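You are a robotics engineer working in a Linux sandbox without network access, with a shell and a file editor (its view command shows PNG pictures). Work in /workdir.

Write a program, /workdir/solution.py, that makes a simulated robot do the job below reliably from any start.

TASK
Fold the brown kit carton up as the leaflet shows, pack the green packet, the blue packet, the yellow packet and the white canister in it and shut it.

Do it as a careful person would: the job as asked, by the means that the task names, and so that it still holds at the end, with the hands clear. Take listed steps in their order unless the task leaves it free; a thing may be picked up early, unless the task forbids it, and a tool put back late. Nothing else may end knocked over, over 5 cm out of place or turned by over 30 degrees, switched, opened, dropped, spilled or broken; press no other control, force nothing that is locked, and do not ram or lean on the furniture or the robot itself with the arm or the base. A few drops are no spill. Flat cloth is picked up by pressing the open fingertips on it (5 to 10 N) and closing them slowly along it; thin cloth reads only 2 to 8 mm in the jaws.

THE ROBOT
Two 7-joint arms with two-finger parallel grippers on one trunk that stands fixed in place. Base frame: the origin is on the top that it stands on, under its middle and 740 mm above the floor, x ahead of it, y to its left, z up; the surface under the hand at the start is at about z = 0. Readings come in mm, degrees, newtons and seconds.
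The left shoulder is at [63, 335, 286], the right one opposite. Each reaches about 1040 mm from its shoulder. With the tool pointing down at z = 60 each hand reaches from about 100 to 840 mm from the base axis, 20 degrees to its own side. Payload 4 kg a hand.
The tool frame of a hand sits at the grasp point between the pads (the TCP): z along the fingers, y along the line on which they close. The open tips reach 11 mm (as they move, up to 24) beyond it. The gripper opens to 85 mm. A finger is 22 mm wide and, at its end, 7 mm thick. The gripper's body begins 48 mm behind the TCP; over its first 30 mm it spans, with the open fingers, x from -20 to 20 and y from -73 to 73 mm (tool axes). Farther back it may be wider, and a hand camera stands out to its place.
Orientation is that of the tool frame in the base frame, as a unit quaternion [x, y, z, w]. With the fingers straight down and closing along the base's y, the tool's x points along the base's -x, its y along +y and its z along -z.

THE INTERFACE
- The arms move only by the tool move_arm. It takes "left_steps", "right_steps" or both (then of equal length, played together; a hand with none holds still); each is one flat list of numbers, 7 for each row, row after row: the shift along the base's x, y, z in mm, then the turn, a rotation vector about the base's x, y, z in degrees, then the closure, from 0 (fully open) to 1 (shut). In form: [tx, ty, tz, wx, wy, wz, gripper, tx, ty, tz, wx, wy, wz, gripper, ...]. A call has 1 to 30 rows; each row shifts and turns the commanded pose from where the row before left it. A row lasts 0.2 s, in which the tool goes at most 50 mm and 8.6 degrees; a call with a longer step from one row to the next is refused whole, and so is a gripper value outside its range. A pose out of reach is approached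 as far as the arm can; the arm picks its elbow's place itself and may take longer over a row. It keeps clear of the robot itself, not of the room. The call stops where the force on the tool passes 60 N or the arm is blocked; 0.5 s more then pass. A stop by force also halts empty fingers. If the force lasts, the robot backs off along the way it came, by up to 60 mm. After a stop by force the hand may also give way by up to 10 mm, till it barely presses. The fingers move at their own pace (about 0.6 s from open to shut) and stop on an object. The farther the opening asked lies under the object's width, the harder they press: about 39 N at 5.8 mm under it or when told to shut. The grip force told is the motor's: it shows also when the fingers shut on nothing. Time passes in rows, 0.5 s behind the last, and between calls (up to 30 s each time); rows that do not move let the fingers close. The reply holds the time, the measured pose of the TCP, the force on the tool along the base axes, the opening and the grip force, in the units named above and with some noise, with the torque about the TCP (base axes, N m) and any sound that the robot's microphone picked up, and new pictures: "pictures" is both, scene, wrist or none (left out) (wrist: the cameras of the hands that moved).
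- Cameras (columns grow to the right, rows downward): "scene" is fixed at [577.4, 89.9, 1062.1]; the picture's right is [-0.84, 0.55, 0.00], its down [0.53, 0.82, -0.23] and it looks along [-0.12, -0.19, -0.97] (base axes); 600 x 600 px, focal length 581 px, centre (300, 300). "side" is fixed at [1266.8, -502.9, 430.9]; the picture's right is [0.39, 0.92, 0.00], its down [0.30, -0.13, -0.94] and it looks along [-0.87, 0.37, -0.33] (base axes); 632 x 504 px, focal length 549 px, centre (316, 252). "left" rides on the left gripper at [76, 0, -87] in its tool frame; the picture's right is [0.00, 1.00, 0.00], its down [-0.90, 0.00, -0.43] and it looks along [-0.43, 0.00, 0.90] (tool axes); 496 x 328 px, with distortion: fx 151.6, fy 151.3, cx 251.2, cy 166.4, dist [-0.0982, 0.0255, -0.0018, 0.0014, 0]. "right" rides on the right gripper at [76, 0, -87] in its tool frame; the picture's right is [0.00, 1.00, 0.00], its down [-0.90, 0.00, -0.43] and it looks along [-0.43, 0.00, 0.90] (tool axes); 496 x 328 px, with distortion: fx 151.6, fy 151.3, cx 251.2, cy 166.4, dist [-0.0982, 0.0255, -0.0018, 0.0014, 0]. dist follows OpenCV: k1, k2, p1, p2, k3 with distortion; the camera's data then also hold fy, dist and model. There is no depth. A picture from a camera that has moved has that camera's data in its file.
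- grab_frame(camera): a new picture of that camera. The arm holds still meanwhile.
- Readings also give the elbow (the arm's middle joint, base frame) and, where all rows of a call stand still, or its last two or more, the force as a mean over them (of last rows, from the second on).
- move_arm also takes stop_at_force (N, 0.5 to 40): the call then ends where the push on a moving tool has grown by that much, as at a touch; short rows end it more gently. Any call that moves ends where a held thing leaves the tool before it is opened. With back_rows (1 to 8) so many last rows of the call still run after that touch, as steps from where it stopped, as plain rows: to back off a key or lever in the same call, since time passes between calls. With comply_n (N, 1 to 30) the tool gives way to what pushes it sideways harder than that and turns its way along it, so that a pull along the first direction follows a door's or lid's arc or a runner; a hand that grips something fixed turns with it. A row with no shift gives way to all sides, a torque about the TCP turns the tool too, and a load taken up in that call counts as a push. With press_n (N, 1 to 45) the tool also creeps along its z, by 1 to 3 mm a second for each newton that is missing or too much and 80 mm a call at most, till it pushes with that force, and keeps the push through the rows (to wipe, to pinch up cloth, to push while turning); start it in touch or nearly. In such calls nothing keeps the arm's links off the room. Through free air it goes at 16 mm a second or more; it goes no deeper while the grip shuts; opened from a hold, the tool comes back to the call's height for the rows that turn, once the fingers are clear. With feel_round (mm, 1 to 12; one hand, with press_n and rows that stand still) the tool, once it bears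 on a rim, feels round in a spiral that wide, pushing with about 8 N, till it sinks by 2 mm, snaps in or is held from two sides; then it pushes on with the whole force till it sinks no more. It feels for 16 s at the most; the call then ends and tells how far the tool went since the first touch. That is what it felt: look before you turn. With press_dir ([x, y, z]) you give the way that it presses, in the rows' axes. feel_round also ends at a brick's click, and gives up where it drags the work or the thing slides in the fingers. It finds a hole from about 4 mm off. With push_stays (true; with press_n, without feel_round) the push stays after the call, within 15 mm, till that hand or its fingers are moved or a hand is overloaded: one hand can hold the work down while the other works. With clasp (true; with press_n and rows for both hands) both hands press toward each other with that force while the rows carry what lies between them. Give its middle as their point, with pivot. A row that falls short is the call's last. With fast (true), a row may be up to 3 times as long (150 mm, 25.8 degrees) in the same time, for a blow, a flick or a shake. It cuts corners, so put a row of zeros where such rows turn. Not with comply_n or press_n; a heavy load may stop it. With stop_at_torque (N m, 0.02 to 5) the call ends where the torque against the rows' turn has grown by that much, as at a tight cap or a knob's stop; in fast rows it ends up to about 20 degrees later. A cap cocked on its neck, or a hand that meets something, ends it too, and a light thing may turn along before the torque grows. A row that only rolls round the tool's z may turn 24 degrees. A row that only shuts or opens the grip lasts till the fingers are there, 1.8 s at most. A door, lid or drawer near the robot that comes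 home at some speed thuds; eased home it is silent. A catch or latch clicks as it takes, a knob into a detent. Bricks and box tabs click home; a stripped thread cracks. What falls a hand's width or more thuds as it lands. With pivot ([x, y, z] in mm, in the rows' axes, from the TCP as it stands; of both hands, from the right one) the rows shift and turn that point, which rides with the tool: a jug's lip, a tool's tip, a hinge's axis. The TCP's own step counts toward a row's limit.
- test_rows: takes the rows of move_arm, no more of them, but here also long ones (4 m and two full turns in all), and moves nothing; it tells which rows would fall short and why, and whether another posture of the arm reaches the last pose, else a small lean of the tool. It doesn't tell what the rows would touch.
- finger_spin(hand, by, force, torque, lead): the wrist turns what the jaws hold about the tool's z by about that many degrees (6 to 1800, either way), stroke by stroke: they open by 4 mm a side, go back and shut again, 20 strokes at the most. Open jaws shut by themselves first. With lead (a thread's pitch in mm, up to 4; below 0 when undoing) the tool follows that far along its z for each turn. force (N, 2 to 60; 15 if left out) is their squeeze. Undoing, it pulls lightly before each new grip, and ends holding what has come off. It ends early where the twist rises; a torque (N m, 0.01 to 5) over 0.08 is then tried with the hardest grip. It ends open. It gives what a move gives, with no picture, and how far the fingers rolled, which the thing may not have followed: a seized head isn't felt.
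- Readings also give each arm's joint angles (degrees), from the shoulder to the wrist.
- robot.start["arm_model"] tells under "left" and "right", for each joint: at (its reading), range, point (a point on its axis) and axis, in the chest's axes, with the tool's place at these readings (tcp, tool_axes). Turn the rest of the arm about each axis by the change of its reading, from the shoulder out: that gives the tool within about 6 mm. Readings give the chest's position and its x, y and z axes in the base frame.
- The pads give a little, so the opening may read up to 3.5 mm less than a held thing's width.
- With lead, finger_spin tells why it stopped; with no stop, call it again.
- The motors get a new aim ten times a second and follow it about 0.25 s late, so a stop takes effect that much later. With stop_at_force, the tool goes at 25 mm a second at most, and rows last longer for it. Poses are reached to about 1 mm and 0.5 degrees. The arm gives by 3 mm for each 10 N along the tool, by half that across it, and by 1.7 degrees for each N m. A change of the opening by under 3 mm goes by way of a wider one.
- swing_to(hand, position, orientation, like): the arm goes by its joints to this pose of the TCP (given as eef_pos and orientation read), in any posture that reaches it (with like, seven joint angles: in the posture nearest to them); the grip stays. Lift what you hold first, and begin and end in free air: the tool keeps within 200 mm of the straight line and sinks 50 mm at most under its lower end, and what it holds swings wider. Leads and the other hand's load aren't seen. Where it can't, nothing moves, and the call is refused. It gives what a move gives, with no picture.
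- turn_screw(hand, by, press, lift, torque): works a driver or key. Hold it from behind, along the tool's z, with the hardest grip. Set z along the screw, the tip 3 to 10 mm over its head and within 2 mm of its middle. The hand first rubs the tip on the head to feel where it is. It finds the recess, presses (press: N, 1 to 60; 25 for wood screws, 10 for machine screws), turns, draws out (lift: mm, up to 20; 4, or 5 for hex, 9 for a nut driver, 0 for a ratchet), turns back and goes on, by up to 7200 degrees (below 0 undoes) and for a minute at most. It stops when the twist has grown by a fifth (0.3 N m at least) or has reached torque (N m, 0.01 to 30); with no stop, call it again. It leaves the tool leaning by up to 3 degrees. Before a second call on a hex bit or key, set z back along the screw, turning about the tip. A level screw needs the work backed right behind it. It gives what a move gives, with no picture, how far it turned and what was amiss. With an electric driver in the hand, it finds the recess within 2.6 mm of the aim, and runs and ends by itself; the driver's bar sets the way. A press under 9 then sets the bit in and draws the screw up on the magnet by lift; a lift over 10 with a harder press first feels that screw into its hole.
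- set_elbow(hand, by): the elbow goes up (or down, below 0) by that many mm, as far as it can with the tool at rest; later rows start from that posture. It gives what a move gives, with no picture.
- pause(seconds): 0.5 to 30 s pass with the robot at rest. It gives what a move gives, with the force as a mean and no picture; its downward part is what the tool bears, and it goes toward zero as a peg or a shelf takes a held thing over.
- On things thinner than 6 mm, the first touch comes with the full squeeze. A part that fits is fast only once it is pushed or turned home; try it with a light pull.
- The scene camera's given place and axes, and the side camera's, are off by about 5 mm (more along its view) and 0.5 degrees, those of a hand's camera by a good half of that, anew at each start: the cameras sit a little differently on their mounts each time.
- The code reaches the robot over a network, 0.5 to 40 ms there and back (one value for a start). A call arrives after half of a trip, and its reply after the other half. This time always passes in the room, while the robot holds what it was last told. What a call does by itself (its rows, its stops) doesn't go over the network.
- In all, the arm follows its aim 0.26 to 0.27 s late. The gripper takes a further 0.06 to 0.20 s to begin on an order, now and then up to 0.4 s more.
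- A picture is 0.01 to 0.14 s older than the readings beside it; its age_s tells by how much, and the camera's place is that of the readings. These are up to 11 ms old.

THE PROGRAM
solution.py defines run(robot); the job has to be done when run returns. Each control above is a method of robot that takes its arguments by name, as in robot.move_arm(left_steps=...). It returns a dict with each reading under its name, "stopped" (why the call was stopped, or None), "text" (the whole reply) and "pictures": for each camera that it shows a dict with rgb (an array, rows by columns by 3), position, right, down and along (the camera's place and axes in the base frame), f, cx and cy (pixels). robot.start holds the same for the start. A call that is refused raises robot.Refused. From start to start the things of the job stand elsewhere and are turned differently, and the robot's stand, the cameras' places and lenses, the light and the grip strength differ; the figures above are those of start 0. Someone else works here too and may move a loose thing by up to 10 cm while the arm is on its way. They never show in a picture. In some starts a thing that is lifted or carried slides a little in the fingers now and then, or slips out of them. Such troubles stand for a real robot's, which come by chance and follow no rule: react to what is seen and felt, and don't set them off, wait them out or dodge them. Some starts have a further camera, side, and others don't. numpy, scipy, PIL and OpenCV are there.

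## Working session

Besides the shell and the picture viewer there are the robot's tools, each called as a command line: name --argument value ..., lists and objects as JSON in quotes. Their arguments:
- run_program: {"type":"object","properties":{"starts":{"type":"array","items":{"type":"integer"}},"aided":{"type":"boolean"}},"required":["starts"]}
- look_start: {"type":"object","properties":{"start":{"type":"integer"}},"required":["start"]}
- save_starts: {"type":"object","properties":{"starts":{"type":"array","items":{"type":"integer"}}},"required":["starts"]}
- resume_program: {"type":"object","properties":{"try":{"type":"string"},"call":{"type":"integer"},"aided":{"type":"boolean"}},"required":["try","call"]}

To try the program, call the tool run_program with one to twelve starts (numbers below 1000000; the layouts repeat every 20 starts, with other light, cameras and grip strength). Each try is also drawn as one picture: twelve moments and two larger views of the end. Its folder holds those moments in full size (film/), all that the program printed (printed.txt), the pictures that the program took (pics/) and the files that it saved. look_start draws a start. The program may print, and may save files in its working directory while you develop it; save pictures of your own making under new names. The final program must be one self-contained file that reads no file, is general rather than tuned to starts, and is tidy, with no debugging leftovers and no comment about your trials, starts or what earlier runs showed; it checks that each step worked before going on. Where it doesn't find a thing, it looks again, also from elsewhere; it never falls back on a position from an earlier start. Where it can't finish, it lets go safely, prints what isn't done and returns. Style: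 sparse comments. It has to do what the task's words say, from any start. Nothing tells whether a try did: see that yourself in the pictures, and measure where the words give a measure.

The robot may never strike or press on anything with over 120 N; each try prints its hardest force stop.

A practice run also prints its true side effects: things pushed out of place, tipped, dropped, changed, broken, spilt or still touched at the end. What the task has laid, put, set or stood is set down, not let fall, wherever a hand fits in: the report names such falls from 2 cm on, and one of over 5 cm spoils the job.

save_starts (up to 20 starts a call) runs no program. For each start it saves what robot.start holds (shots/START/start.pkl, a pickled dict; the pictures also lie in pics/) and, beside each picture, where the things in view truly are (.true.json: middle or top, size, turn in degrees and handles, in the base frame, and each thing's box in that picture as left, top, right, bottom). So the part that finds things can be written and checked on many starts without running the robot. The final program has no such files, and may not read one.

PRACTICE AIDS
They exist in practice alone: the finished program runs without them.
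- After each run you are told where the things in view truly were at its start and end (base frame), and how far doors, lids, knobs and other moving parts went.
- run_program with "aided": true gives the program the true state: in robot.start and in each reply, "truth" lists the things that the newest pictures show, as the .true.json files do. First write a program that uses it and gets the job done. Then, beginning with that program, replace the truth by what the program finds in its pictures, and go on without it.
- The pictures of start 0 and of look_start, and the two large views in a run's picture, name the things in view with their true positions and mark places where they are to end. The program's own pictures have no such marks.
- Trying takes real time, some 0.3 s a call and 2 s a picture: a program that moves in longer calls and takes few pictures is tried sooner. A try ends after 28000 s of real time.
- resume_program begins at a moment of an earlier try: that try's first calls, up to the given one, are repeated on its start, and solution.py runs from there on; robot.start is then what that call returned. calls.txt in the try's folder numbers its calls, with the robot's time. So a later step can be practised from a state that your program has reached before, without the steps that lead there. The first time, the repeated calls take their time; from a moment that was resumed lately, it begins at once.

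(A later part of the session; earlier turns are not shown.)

```bash
cd /workdir; cat src/p4_paths.py src/p5_move.py
```

```text
# ---------------------------------------------------------------- how the hands meet the carton

Aim = namedtuple("Aim", "T gap")
HOVER = 110


def finger_reach(gap):
    return np.sqrt(57.5 ** 2 - (0.502 * gap - 5.7) ** 2) - 33


def aim(point, axes, gap=0.0, ahead=0.0):
    """The tool pose that puts the middle of the fingertips, or a spot ahead of it, at a point."""
    return Aim(pose(axes, point - axes @ vec(ahead, 0, finger_reach(gap))), gap)


def lean(toward, deg):
    return turn(np.cross(Z, toward), deg)


def poses(aims):
    return np.stack([a.T for a in aims])


class Press:
    """Shut fingertips that hold the card down, leaning away from the other hand."""

    def __init__(self, spot, toward, tilt, flip):
        self.spot, self.flip = spot, flip
        self.axes = lean(toward, tilt) @ upright(flip * toward)
        self.keys = [self.at(HOVER), self.at(0)]

    def at(self, z):
        return aim(vec(*self.spot, z), self.axes, ahead=11 * self.flip)


def presses(spot, away):
    return [Press(spot, turn(Z, skew) @ away, tilt, flip)
            for skew, tilt in ((0, 22), (35, 22), (-35, 22), (0, 10)) for flip in SIGNS]


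class Edge:
    """Shut fingertips that work a panel with their narrow face, placed from its crease."""

    def __init__(self, name, length, flip, tilt=20, aside=0):
        self.name, self.length, self.flip, self.tilt = name, length, flip, tilt
        self.out = PANELS[name].out
        self.crease = PANELS[name].crease * (1, 1, 0) + aside * Y

    def at(self, out, z, tilt=0):
        axes = lean(self.out, tilt) @ upright(self.flip * self.out)
        return aim(self.crease + out * self.out + z * Z, axes, ahead=-11 * self.flip)

    def ramp(self, bite, radius):
        """Get under the edge of a loosened panel and lift it to 60 degrees, sliding in to the radius."""
        r = self.length
        path = [self.at(r + 10, 12), self.at(r + 10, 3), self.at(r + 6, -0.5), self.at(r, -0.5)]
        path += [self.at(r - bite, -0.5)] * 2
        for a in np.arange(0, 61, 3 if r > 80 else 5)[1:]:
            tilt = min(self.tilt, 0.8 * np.degrees(np.arcsin(min(1, r * sin(a) / 22))))
            d = np.interp(a, (25, 60), (r - bite, radius))
            path.append(self.at(d * cos(a), d * sin(a) - 0.5, tilt))
        return path

    def behind(self, radius, angle, tilt, height=CREASE_Z):
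        """Against the outer face of a panel that stands at this angle on a crease at this height."""
        return self.at(radius * cos(angle) + 1.5 * sin(angle), height + radius * sin(angle) - 1.5 * cos(angle), tilt)


class Fold(Edge):
    """Bends one short panel past the angle that it is to keep."""

    def __init__(self, name, length, flip, peak, tilt=20):
        super().__init__(name, length, flip, tilt)
        radius = length - (14 if length > 45 else 10)
        self.push = [self.behind(radius, a, tilt * np.clip((160 - a) / 60, 0, 1)) for a in np.linspace(70, peak, 9)]
        self.path = self.ramp(6, radius) + self.push
        self.leave = [self.at(-5, 35), self.at(10, 60, tilt / 2), self.at(15, HOVER, tilt)]
        self.keys = [self.at(length + 10, HOVER), self.path[3], self.push[0], self.push[-1], self.leave[-1]]


class Roll(Edge):
    """Raises the front wall with all that hangs on it, and pushes the inner wall over."""

    def __init__(self, flip):
        super().__init__("front", 103.5, flip, 25)
        self.path = self.ramp(8, 85) + [self.at(85 * cos(a), CREASE_Z + 85 * sin(a), 25) for a in range(65, 96, 5)]
        self.push = [self.at(-3 - 35 * sin(b) + 1.5 * cos(b), 50.8 + 35 * cos(b) + 1.5 * sin(b),
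                             25 * min(1, (130 - b) / 60)) for b in range(15, 76, 15)]
        self.leave = [self.at(-30, 70, 25), self.at(0, 100, 25), self.at(45, HOVER + 10, 25)]
        self.keys = [self.at(113, HOVER), self.path[3], self.path[18], self.path[-1], self.push[-1], self.leave[-1]]


class Lid(Edge):
    """Shut fingertips behind the lid, so near to its crease that the back wall goes up before the lid bends."""

    def __init__(self, aside):
        super().__init__("back", 223, 1, 25, aside)
        path = self.path(30, 0)
        self.keys = [self.at(245, 190, 45), path[1], path[2], path[-8], path[-1], self.at(0, 35, 7), self.at(20, HOVER, 7)]

    def path(self, back, rest):
        """From these bends of back wall and lid until the wings are in. A lid that keeps a bend is pushed lower."""
        radius = np.interp(rest, (5, 30), (62, 36))
        bends = [(angle, rest + 0.2 * max(0, angle - back)) for angle in np.linspace(max(12, back - 15), 90, 16)]
        bends += [(90, bend) for bend in np.linspace(min(bends[-1][1], 60), 67, 8)[1:]]
        path = []
        for wall, lid in bends:
            T, _ = self.behind(radius, wall + lid, np.interp(wall + lid, (45, 90), (45, 25)), CREASE_Z + WALL * sin(wall))
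            path.append(Aim(shift(WALL * cos(wall) * self.out) @ T, 0))
        return [self.at(245, 100, 45), Aim(shift(20 * self.out) @ path[0].T @ shift(-70 * Z), 0), *path]


class EarJaws:
    """Open jaws: one finger swings an ear inward, and both then squeeze it against its side wall."""

    def __init__(self, end, side, flip):
        axes, gap = upright(flip * X), 48

        def swing(a, z=13.5):
            along, inward = vec(end * cos(a), -side * sin(a), 0), vec(-end * sin(a), -side * cos(a), 0)
            corner = vec(end * 68.3, side * 92.5, z) + (44 if a > 0 else 38) * along - 1.5 * inward
            return aim(corner + vec(end * 11, side * (gap / 2 + 7 * np.clip((100 - a) / 20, 0, 1)), 0), axes, gap)

        def pinch(width, z=12):
            return aim(vec(end * 41, side * (93 - width / 2), z), axes, width)

        self.path = [swing(-40, 80)] + [swing(-40)] * 2 + [swing(a) for a in np.linspace(-20, 130, 16)]
        self.path += [pinch(38)] * 2 + [pinch(23)] * 3
        self.leave = [pinch(38)] * 3 + [pinch(38, HOVER)]
        self.keys = [swing(-40, HOVER), swing(-40), swing(90), pinch(23), self.leave[-1]]


class WallJaws:
    """Jaws astride the front wall, closing along the carton's x."""

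    def __init__(self, flip, y=0, aside=0):
        self.y, self.axes = y, lean(Y, aside) @ upright(flip * Y)
        self.sink = 11 * abs(sin(aside))
        self.keys = [self.at(68, HOVER, 40), self.at(68, 28, 40)]

    def at(self, x, z, gap, tilt=0):
        return aim(vec(x, self.y, z + self.sink), lean(X, tilt) @ self.axes, gap)


class Lock(WallJaws):
    """One finger swings the inner wall in by its far edge while the other backs the front wall; then both pinch it."""

    def __init__(self, flip):
        super().__init__(flip)
        self.down = [self.inner(*key) for key in ((24, 50, 55, 18), (25.5, 40, 50.5, 15), (29.5, 30.5, 46, 12),
                                                  (36, 22.5, 39, 9))]
        self.pinch = [self.inner(*key) for key in ((43, 17, 31.5, 6), (48, 14, 26, 4), (53.5, 13.5, 20, 2),
                                                   (59, 14.5, 14, 1))] + [self.at(68.5, 16, 0)]
        self.keys = [self.inner(150, HOVER + 20, 62, 20), *self.over(False)[::3], *self.down[1::2], self.pinch[-1]]

    def inner(self, x, z, gap, tilt):
        return self.at(x + gap / 2 * cos(tilt), z - gap / 2 * sin(tilt), gap, tilt)

    def over(self, bent):
        """Push the front wall upright by the inner wall, which hangs lower if it has been bent before."""
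        keys = ((115, 63), (88, 63), (60, 63), (34, 53)) if bent else ((150, 72), (95, 86), (50, 86), (33, 72), (26, 58))
        return [self.inner(x, z, 62, 20) for x, z in keys]


class Tuck(WallJaws):
    """Holds a corner of the front wall, then steers the flap in with one finger and the lid with the other."""

    LID_CREASE, LID, GAP = vec(-75.5, 50.5), 133.4, 70

    def __init__(self, side, flip, aside):
        super().__init__(flip, side * 45, side * aside)
        self.corner = WallJaws(flip, side * 80, side * 28)
        self.over = [self.corner.at(69, 66, 0), self.corner.at(100, 66, 0), self.corner.at(100, 130, 0),
                     *[self.at(41, 125, self.GAP)] * 3, self.at(41, 105, self.GAP), self.at(40, 92, self.GAP)]
        self.home = [self.at(x, z, self.GAP) for x, z in ((29, 56), (40, 55), (40, 51), (40, 47.5))]
        self.keys = [self.corner.at(69, HOVER + 20, 0), self.corner.at(69, 50, 0),
                     self.over[3], self.over[-1], self.astride(18, 101, 33), self.home[-1]]

    def astride(self, slope, bend, reach):
        """One fingertip on the lid at this slope, the other this far along the flap at this bend."""
        def unit(deg):
            return vec(cos(deg), sin(deg))

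        tip = self.LID_CREASE + self.LID * unit(slope) + reach * unit(slope - bend) + 1.5 * unit(slope - bend + 90)
        below = (self.LID_CREASE - tip) @ unit(slope + 90)
        tilt = np.degrees(np.arcsin(below / self.GAP)) - slope
        return self.at(*(tip - self.GAP / 2 * unit(-tilt)), self.GAP, tilt)

    def steer(self, bend):
        keys = (24, 72, 29), (23, 86, 32), (21.5, bend - 4, 33), (21, bend, 33), (17, bend, 31), (13, bend - 2, 24)
        return [self.astride(*key) for key in keys] + [self.at(25.5, 59.5, self.GAP, 4)]


class WingJaws:
    """Jaws that pinch an upright wing and so turn lid and back wall about the back wall's crease."""

    PEAK, REST = 70, 35

    def __init__(self, side, tilt):
        self.side, self.axes = side, lean(-X, tilt) @ upright(X)
        self.keys = [self.at(0, 55, HOVER), self.at(0, 55), self.at(self.REST, 0), self.at(self.PEAK, 0),
                     self.at(self.REST, 55, 55)]

    def at(self, angle, gap, lift=0):
        T, _ = aim(vec(-198, self.side * (88.5 + 11.5 * gap / 55), 15 + lift), self.axes, gap)
        return Aim(about(PANELS["back"].crease, Y, angle) @ T, gap)


class Step:
    """The ways in which one hand may hold the carton while the other works on it."""

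    def __init__(self, holds, works, together=None):
        self.holds, self.works = holds, works
        self.keys = [np.stack([poses(way.keys) for way in ways]) for ways in (holds, works)]
        self.together = np.transpose(together or [(1, key) for key in range(len(works[0].keys))])
        order = np.add.outer(np.linspace(0, 3, len(holds)), np.linspace(0, 3, len(works)))
        self.costs = {hand: order for hand in HANDS}

    def plan(self, planner, carton, failed=()):
        """Ways that are like one that has failed are rated lower."""
        costs = {hand: cost.copy() for hand, cost in self.costs.items()}
        for holder, i, j in failed:
            costs[holder][i] += 3
            costs[holder][:, j] += 3
        return planner.two_hands(*[carton.frame @ keys for keys in self.keys], self.together, costs)


class Packing:
    """One hand reaches every thing's place in the carton."""

    keys = np.stack([poses([aim(vec(*thing.slot, z), upright(flip * X)) for thing in THINGS.values() for z in (9, 70)])
                     for flip in SIGNS])

    def plan(self, planner, carton):
        return [planner.one_hand(carton.frame @ self.keys, dict.fromkeys(HANDS), -4)]


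def wall_grips():
    return [WallJaws(flip, 0, aside) for aside in (0, 20, -20) for flip in SIGNS]


TRAY_STEPS = {
    "front": Step(presses((-25, 0), -X), [Roll(flip) for flip in SIGNS]),
    "inner": Step(presses((-36, 0), -X), [Lock(flip) for flip in SIGNS]),
    **{("side", s): Step(presses((0, -s * 40), -s * Y), [Fold(("side", s), WALL, flip, 149) for flip in SIGNS])
       for s in SIGNS},
    **{("ear", end, s): Step(presses((0, -s * 40), -s * Y), [EarJaws(end, s, flip) for flip in SIGNS])
       for s in SIGNS for end in SIGNS},
}
LID_STEPS = {
    "lid": Step([Tuck(s, flip, aside) for aside in (20, 0) for s in SIGNS for flip in SIGNS],
                [Lid(s * 18) for s in SIGNS],
                [(1, 0), (1, 1), (1, 2), (1, 3), (1, 4), (0, 4), (2, 4), (3, 4), (3, 6), (4, 5), (5, 5)]),
    "flap": Step(presses((-185, 0), X), [Fold("flap", 40, flip, 95) for flip in SIGNS]),
    **{("wing", s): Step(presses((-203, -s * 42), -s * Y),
                         [Fold(("wing", s), 39.5, flip, 152, tilt) for tilt in (20, 12) for flip in SIGNS])
       for s in SIGNS},
    "back": Step([WallJaws(flip, s * 30, s * aside) for aside in (15, 30) for s in SIGNS for flip in SIGNS],
                 [WingJaws(s, tilt) for tilt in (45, 33) for s in SIGNS]),
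    "packing": Packing(),
}

# A stage has its steps, the spots that need the table under them, the spots where fingers come down beside
# the card, and which of the gaps in Job.clearances must be open.
Stage = namedtuple("Stage", "steps support fingers clear")
TRAY_STAGE = Stage(TRAY_STEPS, vec((73, 0), (40, 70), (-60, 70), (-60, -70), (40, -70)),
                   vec((198, 0), *[(x, s * y) for s in SIGNS for x, y in ((0, 162), (108, 174), (-108, 174))]),
                   [0, 1, 2, 6])
LID_STAGE = Stage(LID_STEPS, rectangle(-235, 60, -80, 80),
                  vec((-316, 0), (-328, 0), (-203, 148), (-203, -148), (95, 0)), slice(None))


# ---------------------------------------------------------------- moving

def other(hand):
    return HANDS[hand == "left"]


def raised(target, by):
    return Aim(shift(by * Z) @ target.T, target.gap)


def between(a, b, share):
    spin = Rotation.from_matrix(b[:3, :3] @ a[:3, :3].T).as_rotvec()
    return pose(Rotation.from_rotvec(share * spin).as_matrix() @ a[:3, :3], a[:3, 3] + share * (b[:3, 3] - a[:3, 3]))


def difference(a, b):
    """Shift and rotation vector from pose a to pose b."""
    return b[:3, 3] - a[:3, 3], np.degrees(Rotation.from_matrix(b[:3, :3] @ a[:3, :3].T).as_rotvec())


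class Hands:
    """Drives both arms and keeps the latest readings."""

    def __init__(self, robot, planner):
        self.robot, self.planner = robot, planner
        self.reading = robot.start
        self.aims = {hand: Aim(self.pose(hand), min(85, self.width(hand))) for hand in HANDS}
        self.heard = ""

    def pose(self, hand):
        return pose(Rotation.from_quat(self.reading[hand + "_orientation"]).as_matrix(), self.reading[hand + "_eef_pos"])

    def lag(self, hand):
        return self.pose(hand)[:3, 3] - self.aims[hand].T[:3, 3]

    def force(self, hand):
        return vec(*self.reading[hand + "_force"])

    def width(self, hand):
        return self.reading[hand + "_grip_width"]

    def angles(self, hand):
        return self.planner.arms[hand].signs * self.reading[hand + "_joint angles"]

    def balls(self, hand):
        T = self.pose(hand)
        links = vec(*self.reading[hand + "_elbow"]), T[:3, 3] - HAND * T[:3, 2], T[:3, 3], T[:3, :3]
        return np.column_stack([self.planner.arms[hand].balls_on(*links), RADII])

    def call(self, control, **arguments):
        try:
            self.reading = {**self.reading, "stopped": None, **getattr(self.robot, control)(**arguments)}
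        except self.robot.Refused as refusal:
            raise Setback(f"{control} was refused: {refusal}") from refusal
        if self.reading["stopped"]:
            self.aims = {hand: Aim(self.pose(hand), self.aims[hand].gap) for hand in HANDS}
        self.heard += self.reading["text"]
        return self.reading["stopped"]

    def pause(self, seconds):
        self.call("pause", seconds=seconds)

    def move(self, paths, step=45, settle=2, touch=None):
        """Lead each hand through its aims, in step with the other. With touch (N), tell if it met something."""
        rows = {hand: [self.aims[hand]] for hand in paths}
        for i in range(max(map(len, paths.values()))):
            legs = {hand: (rows[hand][-1].T, path[min(i, len(path) - 1)]) for hand, path in paths.items()}
            sizes = [norm(vec(*difference(T, goal.T))) / (step, 8) for T, goal in legs.values()]
            count = max(1, int(np.ceil(np.max(sizes))))
            for hand, (T, goal) in legs.items():
                rows[hand] += [Aim(between(T, goal.T, (k + 1) / count), goal.gap) for k in range(count)]
        rows = {hand: row[1:] + row[-1:] * settle for hand, row in rows.items()}
        for first in range(0, max(map(len, rows.values())), 30):
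            before, arguments = dict(self.aims), {"stop_at_force": touch} if touch else {}
            for hand, row in rows.items():
                arguments[hand + "_steps"] = steps = []
                for target in row[first:first + 30]:
                    steps += np.r_[np.concatenate(difference(self.aims[hand].T, target.T)), 1 - target.gap / 85].tolist()
                    self.aims[hand] = target
            stopped = self.call("move_arm", **arguments)
            if stopped and "held thing" in stopped:
                row_number = re.search(r"row (\d+)", stopped)
                first += max(0, int(row_number.group(1)) - 3) if row_number else 0
                return self.move({h: rows[h][first:] if h in rows else [before[h]] for h in HANDS}, step, 0, touch)
            if stopped and touch:
                return True
            if stopped:
                raise Setback(f"the arm was stopped: {stopped}")
            for hand in rows:
                if f"{hand} hand out of reach" in self.reading["text"]:
                    missed = norm(self.lag(hand))
                    self.aims[hand] = Aim(self.pose(hand), self.aims[hand].gap)
                    if missed > 12:
                        raise Setback("the arm fell short")
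        return False

    def set_gap(self, hand, gap):
        self.move({hand: [Aim(self.aims[hand].T, gap)]}, settle=3)

    def swing(self, hand, T, q):
        like, orientation = self.planner.arms[hand].signs * q, Rotation.from_matrix(T[:3, :3]).as_quat()
        for _ in range(3):
            stopped = self.call("swing_to", hand=hand, position=T[:3, 3].tolist(), orientation=orientation.tolist(),
                                like=like.tolist())
            if not stopped:
                self.aims[hand] = Aim(T, self.aims[hand].gap)
                return
            if "held thing" not in stopped:
                break
        raise Setback(f"the arm was stopped: {stopped}")

    def travel(self, hand, q, obstacles, target=None):
        """Swing to a posture through free air, in hops short enough to keep the tool on the planned way."""
        arm = self.planner.arms[hand]

        def hops(a, b):
            points = arm.links(np.linspace(a, b, 9))[2]
            bulge = norm(points - np.linspace(points[0], points[-1], 9)).max()
            sag = min(points[0, 2], points[-1, 2]) - points[:, 2].min()
            return [b] if bulge < 110 and sag < 25 else hops(a, (a + b) / 2) + hops((a + b) / 2, b)

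        route = self.planner.route(hand, self.angles(hand), q, np.vstack([obstacles, self.balls(other(hand))]))
        postures = [p for a, b in zip(route, route[1:]) for p in hops(a, b)]
        for p in postures[:-1]:
            self.swing(hand, arm.tool_pose(p), p)
        self.swing(hand, target.T if target else arm.tool_pose(q), q)
        if target and abs(target.gap - self.aims[hand].gap) > 1:
            self.set_gap(hand, target.gap)


class Eyes:
    def __init__(self, hands):
        self.hands = hands
        self.cameras = {name: Camera(name, picture) for name, picture in hands.robot.start["pictures"].items()
                        if name in CAMERA_DOUBT}

    def look(self, names=None):
        views = []
        for name in names or self.cameras:
            if name in self.cameras:
                self.hands.call("grab_frame", camera=name)
                body = [self.hands.balls(hand)[len(HAND_BALLS) * (hand == name):] for hand in HANDS]
                body = np.vstack(body + [arm.column for arm in self.hands.planner.arms.values()]) + (0, 0, 0, 7)
                body[:, 3] = np.minimum(body[:, 3], 62)
                views.append(View(self.cameras[name], self.hands.reading["pictures"][name], body))
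                views[-1].sort_out(self.hands.planner.leaflet)
        return views


class Table:
    """What is known of the table's top: it is convex, and things stand on it."""

    def __init__(self, points):
        self.known = hull(points)
        self.brinks = []

    def outward(self, spot):
        slope = outside(self.known, spot + np.eye(2)) - outside(self.known, spot)
        return slope / norm(slope)

    def doubt(self, points):
        """How far each point lies beyond the known part: more near a spot where the table was missed, infinite behind it."""
        doubt = np.maximum(0, outside(self.known, points))
        for spot in self.brinks:
            apex = spot - 15 * self.outward(spot)
            shadow = hull(np.vstack([apex, apex + 20 * (spot - self.known)]))
            doubt[(doubt > 0) & ((points[:, :2] - apex) @ self.outward(spot) > 0)] += 150
            doubt[(doubt > 0) & (outside(shadow, points) < 0)] = np.inf
        return doubt

    def learn(self, spot, there):
        if there:
            self.known = hull(np.vstack([self.known, spot + rectangle(-3, 3, -3, 3)]))
        else:
            self.brinks.append(spot)
```

```bash
cd /workdir; sed -n 1,400p src/p6_job.py
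```

```text
# ---------------------------------------------------------------- the job

LOCKED = {"front": 90, "top": 90, "inner": 90, **{("side", s): 89 for s in SIGNS},
          **{("ear", 1, s): 90 for s in SIGNS}}
SHUT = {"back": 88, "lid": 91, "flap": 88, **{("wing", s): 89 for s in SIGNS}}
LIKELY_BENDS = {"top": (0.1, 32, 56, 72), "inner": (0.1, 35, 70, 105), "flap": (50, 88)}
Grip = namedtuple("Grip", "axes width gap z cost")


def thing_corners(name, place):
    return apply(on_table(*place), at_height(thing_outline(name), 0))


def thing_radius(name):
    return norm(thing_outline(name)).max()


def slide_routes(start, goal):
    """Ways to slide the carton from one place to another, each as a list of places."""
    spin = wrap(goal[2] - start[2])
    spins = [spin, spin - 360 * np.sign(spin)] if abs(spin) > 120 else [spin]
    for spin, pivot in itertools.product(spins, (-110, 68, -250) if abs(spin) > 5 else (0,)):
        a, b = (apply(on_table(*place), pivot * X) for place in (start, goal))
        shares = np.linspace(0, 1, 3 + int(max(norm(b - a) / 45, abs(spin) / 10)))
        yield [vec(*(a + t * (b - a) - pivot * turn(Z, start[2] + t * spin) @ X)[:2], start[2] + t * spin) for t in shares]


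class Job:
    def __init__(self, robot):
        self.planner = Planner(robot.start)
        self.hands = Hands(robot, self.planner)
        self.eyes = Eyes(self.hands)
        self.carton = self.table = self.stage = None
        self.things, self.packed, self.loose = {}, [], set()
        self.parked, self.unsure, self.set, self.tried = set(), [], {}, {}

    def steps(self):
        return [
            ("finding the things", self.survey),
            *[("folding the sides", self.fold, ("side", s), 10, 79) for s in SIGNS],
            *[("folding the ears", self.fold_ear, ("ear", end, s)) for end in SIGNS for s in SIGNS],
            ("raising the front wall", self.roll_front),
            ("locking the front wall", self.lock_front),
            *[("creasing the wings", self.fold, ("wing", s), 5, 76) for s in SIGNS],
            ("creasing the flap", self.fold, "flap", 0, 30),
            ("raising the back wall", self.raise_back),
            *[(f"packing the {name}", self.pack, name) for name in THINGS],
            ("shutting the lid", self.shut),
        ]

    def attempt(self, action, *arguments):
        for tries_left in (3, 2, 1, 0):
            try:
                return action(*arguments)
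            except Setback as setback:
                print(f"Setback: {setback}")
                self.withdraw()
                if not tries_left:
                    raise GiveUp(str(setback)) from setback

    def let_go(self):
        for hand in HANDS:
            try:
                self.withdraw(hand)
            except Setback as setback:
                print(f"The {hand} hand stays where it is: {setback}")

    # ------------------------------------------------------------ getting about

    def obstacles(self):
        """Balls on the parts of the carton that stand higher than its walls."""
        points = [np.zeros((1, 3))]
        for slab in self.carton.slabs().values() if self.carton else ():
            points += [slab[1], (slab[1] + np.roll(slab[1], 1, 0)) / 2, slab[1].mean(0, keepdims=True)]
        points = np.vstack(points)
        points = np.vstack([points[:1], points[points[:, 2] > 60]])
        return np.column_stack([points, np.full(len(points), 6)])

    def placed(self, target):
        return Aim(self.carton.frame @ target.T, target.gap)

    def do(self, hand, path, **how):
        return self.hands.move({hand: [self.placed(target) for target in path]}, **how)

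    def go(self, hand, q, target=None):
        self.parked.discard(hand)
        self.hands.travel(hand, q, self.obstacles(), target)

    def one_hand(self, paths, cost=0):
        obstacles = {hand: np.vstack([self.obstacles(), self.hands.balls(other(hand))]) for hand in HANDS}
        return self.planner.one_hand(np.stack(paths), obstacles, cost)

    def rise(self, hand, z=HOVER):
        """Let go of any card and lift the fingertips straight up."""
        target = self.hands.aims[hand]
        if self.hands.width(hand) > target.gap + 1.5:
            target = Aim(target.T, min(85, self.hands.width(hand) + 16))
            self.hands.set_gap(hand, target.gap)
        below = z + TIP - target.T[2, 3]
        if below > 15:
            self.hands.move({hand: [raised(target, below)]}, settle=0)

    def park(self, hand):
        arm = self.planner.arms[hand]
        postures = [arm.poised(arm.side * bearing, 330, 375) for bearing in (40, 70, 100, 15)]
        hidden = np.arange(4.0)
        if self.carton and "scene" in self.eyes.cameras:
            eye = vec(*self.hands.robot.start["pictures"]["scene"]["position"])
            spots = [self.carton.corners()[::3]] + [thing_corners(*thing) for thing in self.things.values()]
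            sight = eye + np.linspace(0.3, 1, 20)[:, None, None] * (np.vstack(spots) - eye)
            hidden += [(ball_gaps(sight, 0, arm.balls(q), RADII).min(0) < 15).sum() for q in postures]
        self.go(hand, postures[hidden.argmin()])
        self.parked.add(hand)

    def withdraw(self, *order):
        """Park these hands, or both; a hand that the other is in the way of goes second."""
        order = [hand for hand in order or sorted(HANDS, key=lambda h: -self.hands.pose(h)[2, 3])
                 if hand not in self.parked]
        for hand in order + order[:1]:
            try:
                if hand not in self.parked:
                    self.rise(hand)
                    self.park(hand)
            except Setback:
                if len(order) == 1 or hand != order[0] or order[1] in self.parked:
                    raise

    # ------------------------------------------------------------ looking

    def look_from(self, posture_of):
        """Views from each hand's camera in the given postures; the hands are parked again afterwards."""
        views = []
        for hand in HANDS:
            for q in posture_of(hand):
                self.go(hand, q)
                views += self.eyes.look([hand])
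            self.withdraw(hand)
        return views

    def postures_over(self, hand, spot, sides, z):
        """For each side on which the camera is to be, the posture that gets the hand nearest over a spot."""
        offsets = vec(*itertools.product(range(-150, 151, 50), range(-200, 201, 50)))
        obstacles = np.vstack([self.obstacles(), self.hands.balls(other(hand))])
        for side in sides:
            paths = np.stack([[pose(upright(side), vec(*spot[:2] + d, z) - 30 * side)] for d in offsets])
            score, q, _ = self.planner.rate(hand, paths, obstacles)
            best = (np.minimum(score, 20) - 0.05 * norm(offsets)).argmax()
            if score[best] > 5:
                yield q[best, 0]

    def look_over(self, spot, z):
        return self.look_from(lambda hand: itertools.islice(self.postures_over(hand, spot, (X, Y, -Y), z), 1))

    def survey(self):
        self.planner.leaflet, self.planner.floor, self.carton = None, 275, None
        for hand in HANDS:
            self.rise(hand, 335)
        self.withdraw()
        views = self.eyes.look()
        arms = self.planner.arms
        for posts in (((95, 330), (-5, 380)), ((60, 500), (-30, 480)), ((130, 330), (15, 540))):
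            views += self.look_from(lambda h: [arms[h].poised(arms[h].side * bearing, r, 380) for bearing, r in posts])
            carton = find_carton(views, Carton((0, 0, 0)))
            score, leaflet = find_leaflet(views, carton) if carton else (0, None)
            if score > 0.3:
                break
        if score < 0.15:
            raise Setback("the carton or its leaflet is not to be seen")
        self.carton, self.planner.leaflet = carton, leaflet
        self.planner.floor = 55
        centre, across = apply(carton.frame, -60 * X), carton.frame[:3, 1]
        views += self.look_from(lambda hand: self.postures_over(hand, centre, (across, -across), 190))
        for view in views:
            view.sort_out(leaflet)
        self.carton, agreement = fit_carton(views, carton, calibrate=True, reaches=(12, 6, 3, 2))
        if agreement < 0.7:
            raise Setback("the pictures of the blank disagree")
        self.note_things(views)
        standing = [apply(self.carton.frame, at_height(rectangle(-270, 150, -85, 85), 0))[:, :2]]
        standing += [foot + rectangle(-30, 30, -30, 30) for foot in self.planner.feet]
        standing += [thing_corners(*thing)[:, :2] for thing in self.things.values()]
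        standing.append(apply(leaflet, at_height(rectangle(-180, 180, -90, -20), 0))[:, :2])
        self.table = Table(np.vstack(standing))

    def note_things(self, views, names=THINGS):
        found = find_things(views, self.carton, [name for name in names if name not in self.packed])
        self.things.update({name: (name, place) for name, place in found.items()})
        return found

    def look(self, cameras=None, more=()):
        """Bring the carton's model up to date. Bends that are unsure are searched over their whole range."""
        views = self.eyes.look(cameras) + list(more)

        def fit(model):
            return fit_carton(views, model, [name for name, bend in model.bends.items() if bend and name not in self.set])

        def match(model):
            fits = [fit(model)]
            if self.unsure:
                ranges = [LIKELY_BENDS.get(name, np.arange(0.1, 110, 8)) for name in self.unsure]
                models = [fits[0][0].bent(dict(zip(self.unsure, bends))) for bends in itertools.product(*ranges)]
                fits.append(fit(models[choose(views, models)]))
            return fits[0] if fits[0][1] > fits[-1][1] + 0.04 else fits[-1]

        carton, agreement = match(self.carton)
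        for bends in [{}] + [dict.fromkeys(self.unsure, bend) for bend in (15, 45) if self.unsure]:
            elsewhere = agreement < 0.72 and find_carton(views, self.carton.bent(bends))
            if elsewhere:
                carton, agreement = max((carton, agreement), match(elsewhere), key=lambda entry: entry[1])
        if agreement < 0.55:
            raise Setback("the carton is not as expected")
        self.carton, self.unsure = carton, []
        return views

    def look_close(self, cameras=None):
        """Look with the hands at work; it is a setback if the carton has been moved meanwhile."""
        place = self.carton.place
        self.look(cameras)
        if norm(self.carton.place[:2] - place[:2]) > 25 or abs(wrap(self.carton.place[2] - place[2])) > 10:
            raise Setback("the carton has moved")

    def look_round(self):
        self.withdraw()
        self.note_things(self.look())

    def search_for(self, name):
        """Look for a thing from over its last known place, and then from all round the carton."""
        spots = [self.things[name][1]] if name in self.things else []
        spots += [apply(self.carton.frame, vec(x, y, 0)) for x, y in ((0, 0), (0, 280), (0, -280), (-300, 0), (280, 0))]
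        for spot in spots:
            if name in self.note_things(self.look_over(spot, 300)):
                return
        raise GiveUp(f"the {name} is not to be seen")

    # ------------------------------------------------------------ making room

    def table_under(self, points):
        """Feel for the table wherever it is not yet known to be."""
        while True:
            doubt = self.table.doubt(points)
            if not 0 < doubt.max() < np.inf:
                return doubt.max() == 0
            spot = points[doubt.argmax(), :2]
            probe = spot + 8 * self.table.outward(spot)
            paths = [[aim(vec(*probe, z), upright(side)) for z in (HOVER, 12, -6)] for side in (X, -X, Y, -Y)]
            way = self.one_hand([poses(path) for path in paths])
            there = False
            if way.score > 0:
                hover, near, below = paths[way.index]
                self.go(way.hand, way.q[0], hover)
                there = self.hands.move({way.hand: [raised(near, 20)]}) or self.hands.move({way.hand: [below]}, touch=4)
                self.withdraw()
            self.table.learn(spot, there)

    def footprints(self, places):
        """Convex outlines of the carton at these places: one for the tray, one for the lid."""
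        corners = self.carton.moved((0, 0, 0)).corners()
        parts = [at_height(hull(corners[side]), 0) for side in (corners[:, 0] > -128, corners[:, 0] < -70)]
        return [[apply(on_table(*place), part)[:, :2] for part in parts] for place in places]

    def clearances(self, parts):
        """The gap from each part of a footprint to the robot's three feet and to the leaflet."""
        gaps = [outside(part, self.planner.feet) - 50 for part in parts]
        stand = apply(self.planner.leaflet, at_height(STAND, 0))[:, :2]
        return np.concatenate(gaps + [[min(outside(p, stand).min(), outside(stand, p).min()) - 15 for p in parts]])

    def keep_out(self, stage, route):
        """A function that tells how far points are from the carton's way and from where fingers will come down."""
        prints = self.footprints(route)
        zones = [hull(np.vstack([a[i], b[i]])) for a, b in zip(prints, prints[1:] + prints[-1:]) for i in range(2)]
        fingers = apply(on_table(*route[-1]), at_height(stage.fingers, 0))[:, :2]
        margin = 12 if len(route) > 1 else 2

        def distance(points):
            card = np.min([outside(zone, points) for zone in zones], 0) - margin
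            return np.minimum(card, norm(points[..., None, :2] - fingers).min(-1) - 16 - margin)
        return distance

    def in_the_way(self, distance):
        return [name for name, thing in self.things.items() if distance(thing_corners(*thing)).min() < 0]

    def way_to(self, place):
        """A route to a place that meets nothing fixed, with the hand and the grip that can take the carton along."""
        tools = wall_grips() if self.set else [Press((-50, 0), u, 0, 1) for u in (X, -X, Y, -Y)]
        here = self.carton.place
        ahead = vec(*apply(self.carton.frame, 130 * X)[:2], here[2])
        routes = list(slide_routes(here, place))
        if not self.table.doubt(ahead[None]).any():
            routes += [next(slide_routes(here, ahead))[:-1] + route for route in slide_routes(ahead, place)]
        for route in routes:
            gaps = vec(*map(self.clearances, self.footprints(route)))
            if (gaps >= np.minimum(gaps[0] - 3, 10)).all():
                frames = [on_table(*p) for p in route]
                way = self.one_hand([[frames[0] @ t.keys[0].T] + [f @ t.keys[1].T for f in frames] +
                                     [frames[-1] @ t.keys[0].T] for t in tools], np.linspace(0, 4, len(tools)))
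                if way.score > 0:
                    return route, way, tools[way.index]
        return None

    def best_station(self, stage, steps, ratings):
        """Where the carton should lie for these steps, and how to get it there."""
        here = self.carton.place
        yaws = np.arange(-180, 180, 15) if self.set else [here[2]]
        places = [here] + [vec(x, y, yaw) for x in range(200, 600, 35) for y in range(-300, 301, 40) for yaw in yaws]
        support = np.stack([apply(on_table(*place), at_height(stage.support, 0)) for place in places])
        doubts = self.table.doubt(support.reshape(-1, 3)).reshape(len(places), -1).max(1)
        moves = vec(*places) - here
        costs = 0.03 * doubts + 0.01 * norm(moves[:, :2]) + 0.01 * np.abs(wrap(moves[:, 2])) + 2 * moves.any(1)
        best = 3 - costs[np.isfinite(costs)].max(), None, None
        for i in np.argsort(costs):
            place, score = places[i], 20
            if score - costs[i] <= best[0]:
                break
            if self.clearances(self.footprints([place])[0])[stage.clear].min() < 20:
                continue
            for name in list(steps):
                key = name, *place
                if key not in ratings:
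                    ratings[key] = stage.steps[name].plan(self.planner, self.carton.moved(place))[0].score
                score = min(score, ratings[key])
                if score < 3 or score - costs[i] <= best[0]:
                    steps.insert(0, steps.pop(steps.index(name)))
                    break
            else:
                passage = self.way_to(place) if i else ([here], None, None)
                if passage:
                    value = score - costs[i] - len(self.in_the_way(self.keep_out(stage, passage[0])))
                    best = max(best, (value, place, passage), key=lambda entry: entry[0])
        if best[1] is None:
            raise GiveUp("there is no place where both hands can work on the carton")
        return best[1], best[2]

    def settle(self, stage):
        """Slide the carton to where the hands can do this stage."""
        ratings = {}
        for _ in range(3):
            while True:
                place, (route, _, _) = self.best_station(stage, list(stage.steps), ratings)
                if self.table_under(apply(on_table(*place), at_height(stage.support, 0))):
                    break
            self.clear(stage, route)
            if len(route) > 1:
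                self.slide(place)
                self.look_round()
            if norm(self.carton.place[:2] - place[:2]) < 22 and abs(wrap(self.carton.place[2] - place[2])) < 7:
                return

    def slide(self, place):
        passage = self.way_to(place)
        if passage is None:
            raise Setback("the carton cannot be slid there")
        route, way, tool = passage
        self.go(way.hand, way.q[0], self.placed(tool.keys[0]))
        self.look_close()
        if isinstance(tool, Press):
            self.press(way.hand, tool, 6)
        else:
            self.grip_wall(way.hand, tool)
        hold = np.linalg.inv(on_table(*route[0])) @ self.hands.aims[way.hand].T
        self.hands.move({way.hand: [Aim(on_table(*p) @ hold, 0) for p in route]}, step=25)
        self.carton = self.carton.moved(route[-1])

    def clear(self, stage, route):
        """Take the things that lie in the carton's or the fingers' way to a free spot."""
        distance = self.keep_out(stage, route)
        for _ in range(8):
            names = self.in_the_way(distance)
            if not names:
                return
            if not self.set_aside(names[0], distance):
                if not self.set:
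                    raise Setback(f"there is no free spot for the {names[0]}")
                self.pack(names[0])
        raise Setback("things keep lying in the way")

    def set_aside(self, name, distance, onward=None):
        """Move a thing to the nearest free spot, from which it can be carried onward; tell if there was one."""
        start = self.things[name][1]
        spots = vec(*itertools.product(range(0, 800, 25), range(-750, 751, 25)))
        room = distance(spots) - thing_radius(name) - 12
        for spot in [place for n, place in self.things.values() if n != name]:
            room = np.minimum(room, norm(spots - spot[:2]) - 85)
        room = np.minimum(room, norm(spots[:, None] - self.planner.feet).min(1) - 190)
        room = np.minimum(room, leaflet_distance(self.planner.leaflet, at_height(spots, 60)) - 110)
        cost = np.where(room > 0, norm(spots - start[:2]) - 2 * np.minimum(room, 25), np.inf)
        pads = spots[:, None] + rectangle(-30, 30, -30, 30)
        for _ in range(30):
            doubt = self.table.doubt(pads.reshape(-1, 2)).reshape(-1, 4).max(1)
            total = cost + 2 * doubt + 60 * (doubt > 0)
            i = total.argmin()
            if np.isinf(total[i]):
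                break
            targets = [vec(*spots[i], start[2] + spin) for spin in (0, 45, -45, 90)]
            targets = [target for target in targets if not onward or self.plan_carry(name, target, onward, True, 8)]
            if targets and self.plan_carry(name, start, targets, False) and self.table_under(pads[i]):
                self.carry(name, targets, False)
                self.look_round()
                return True
```

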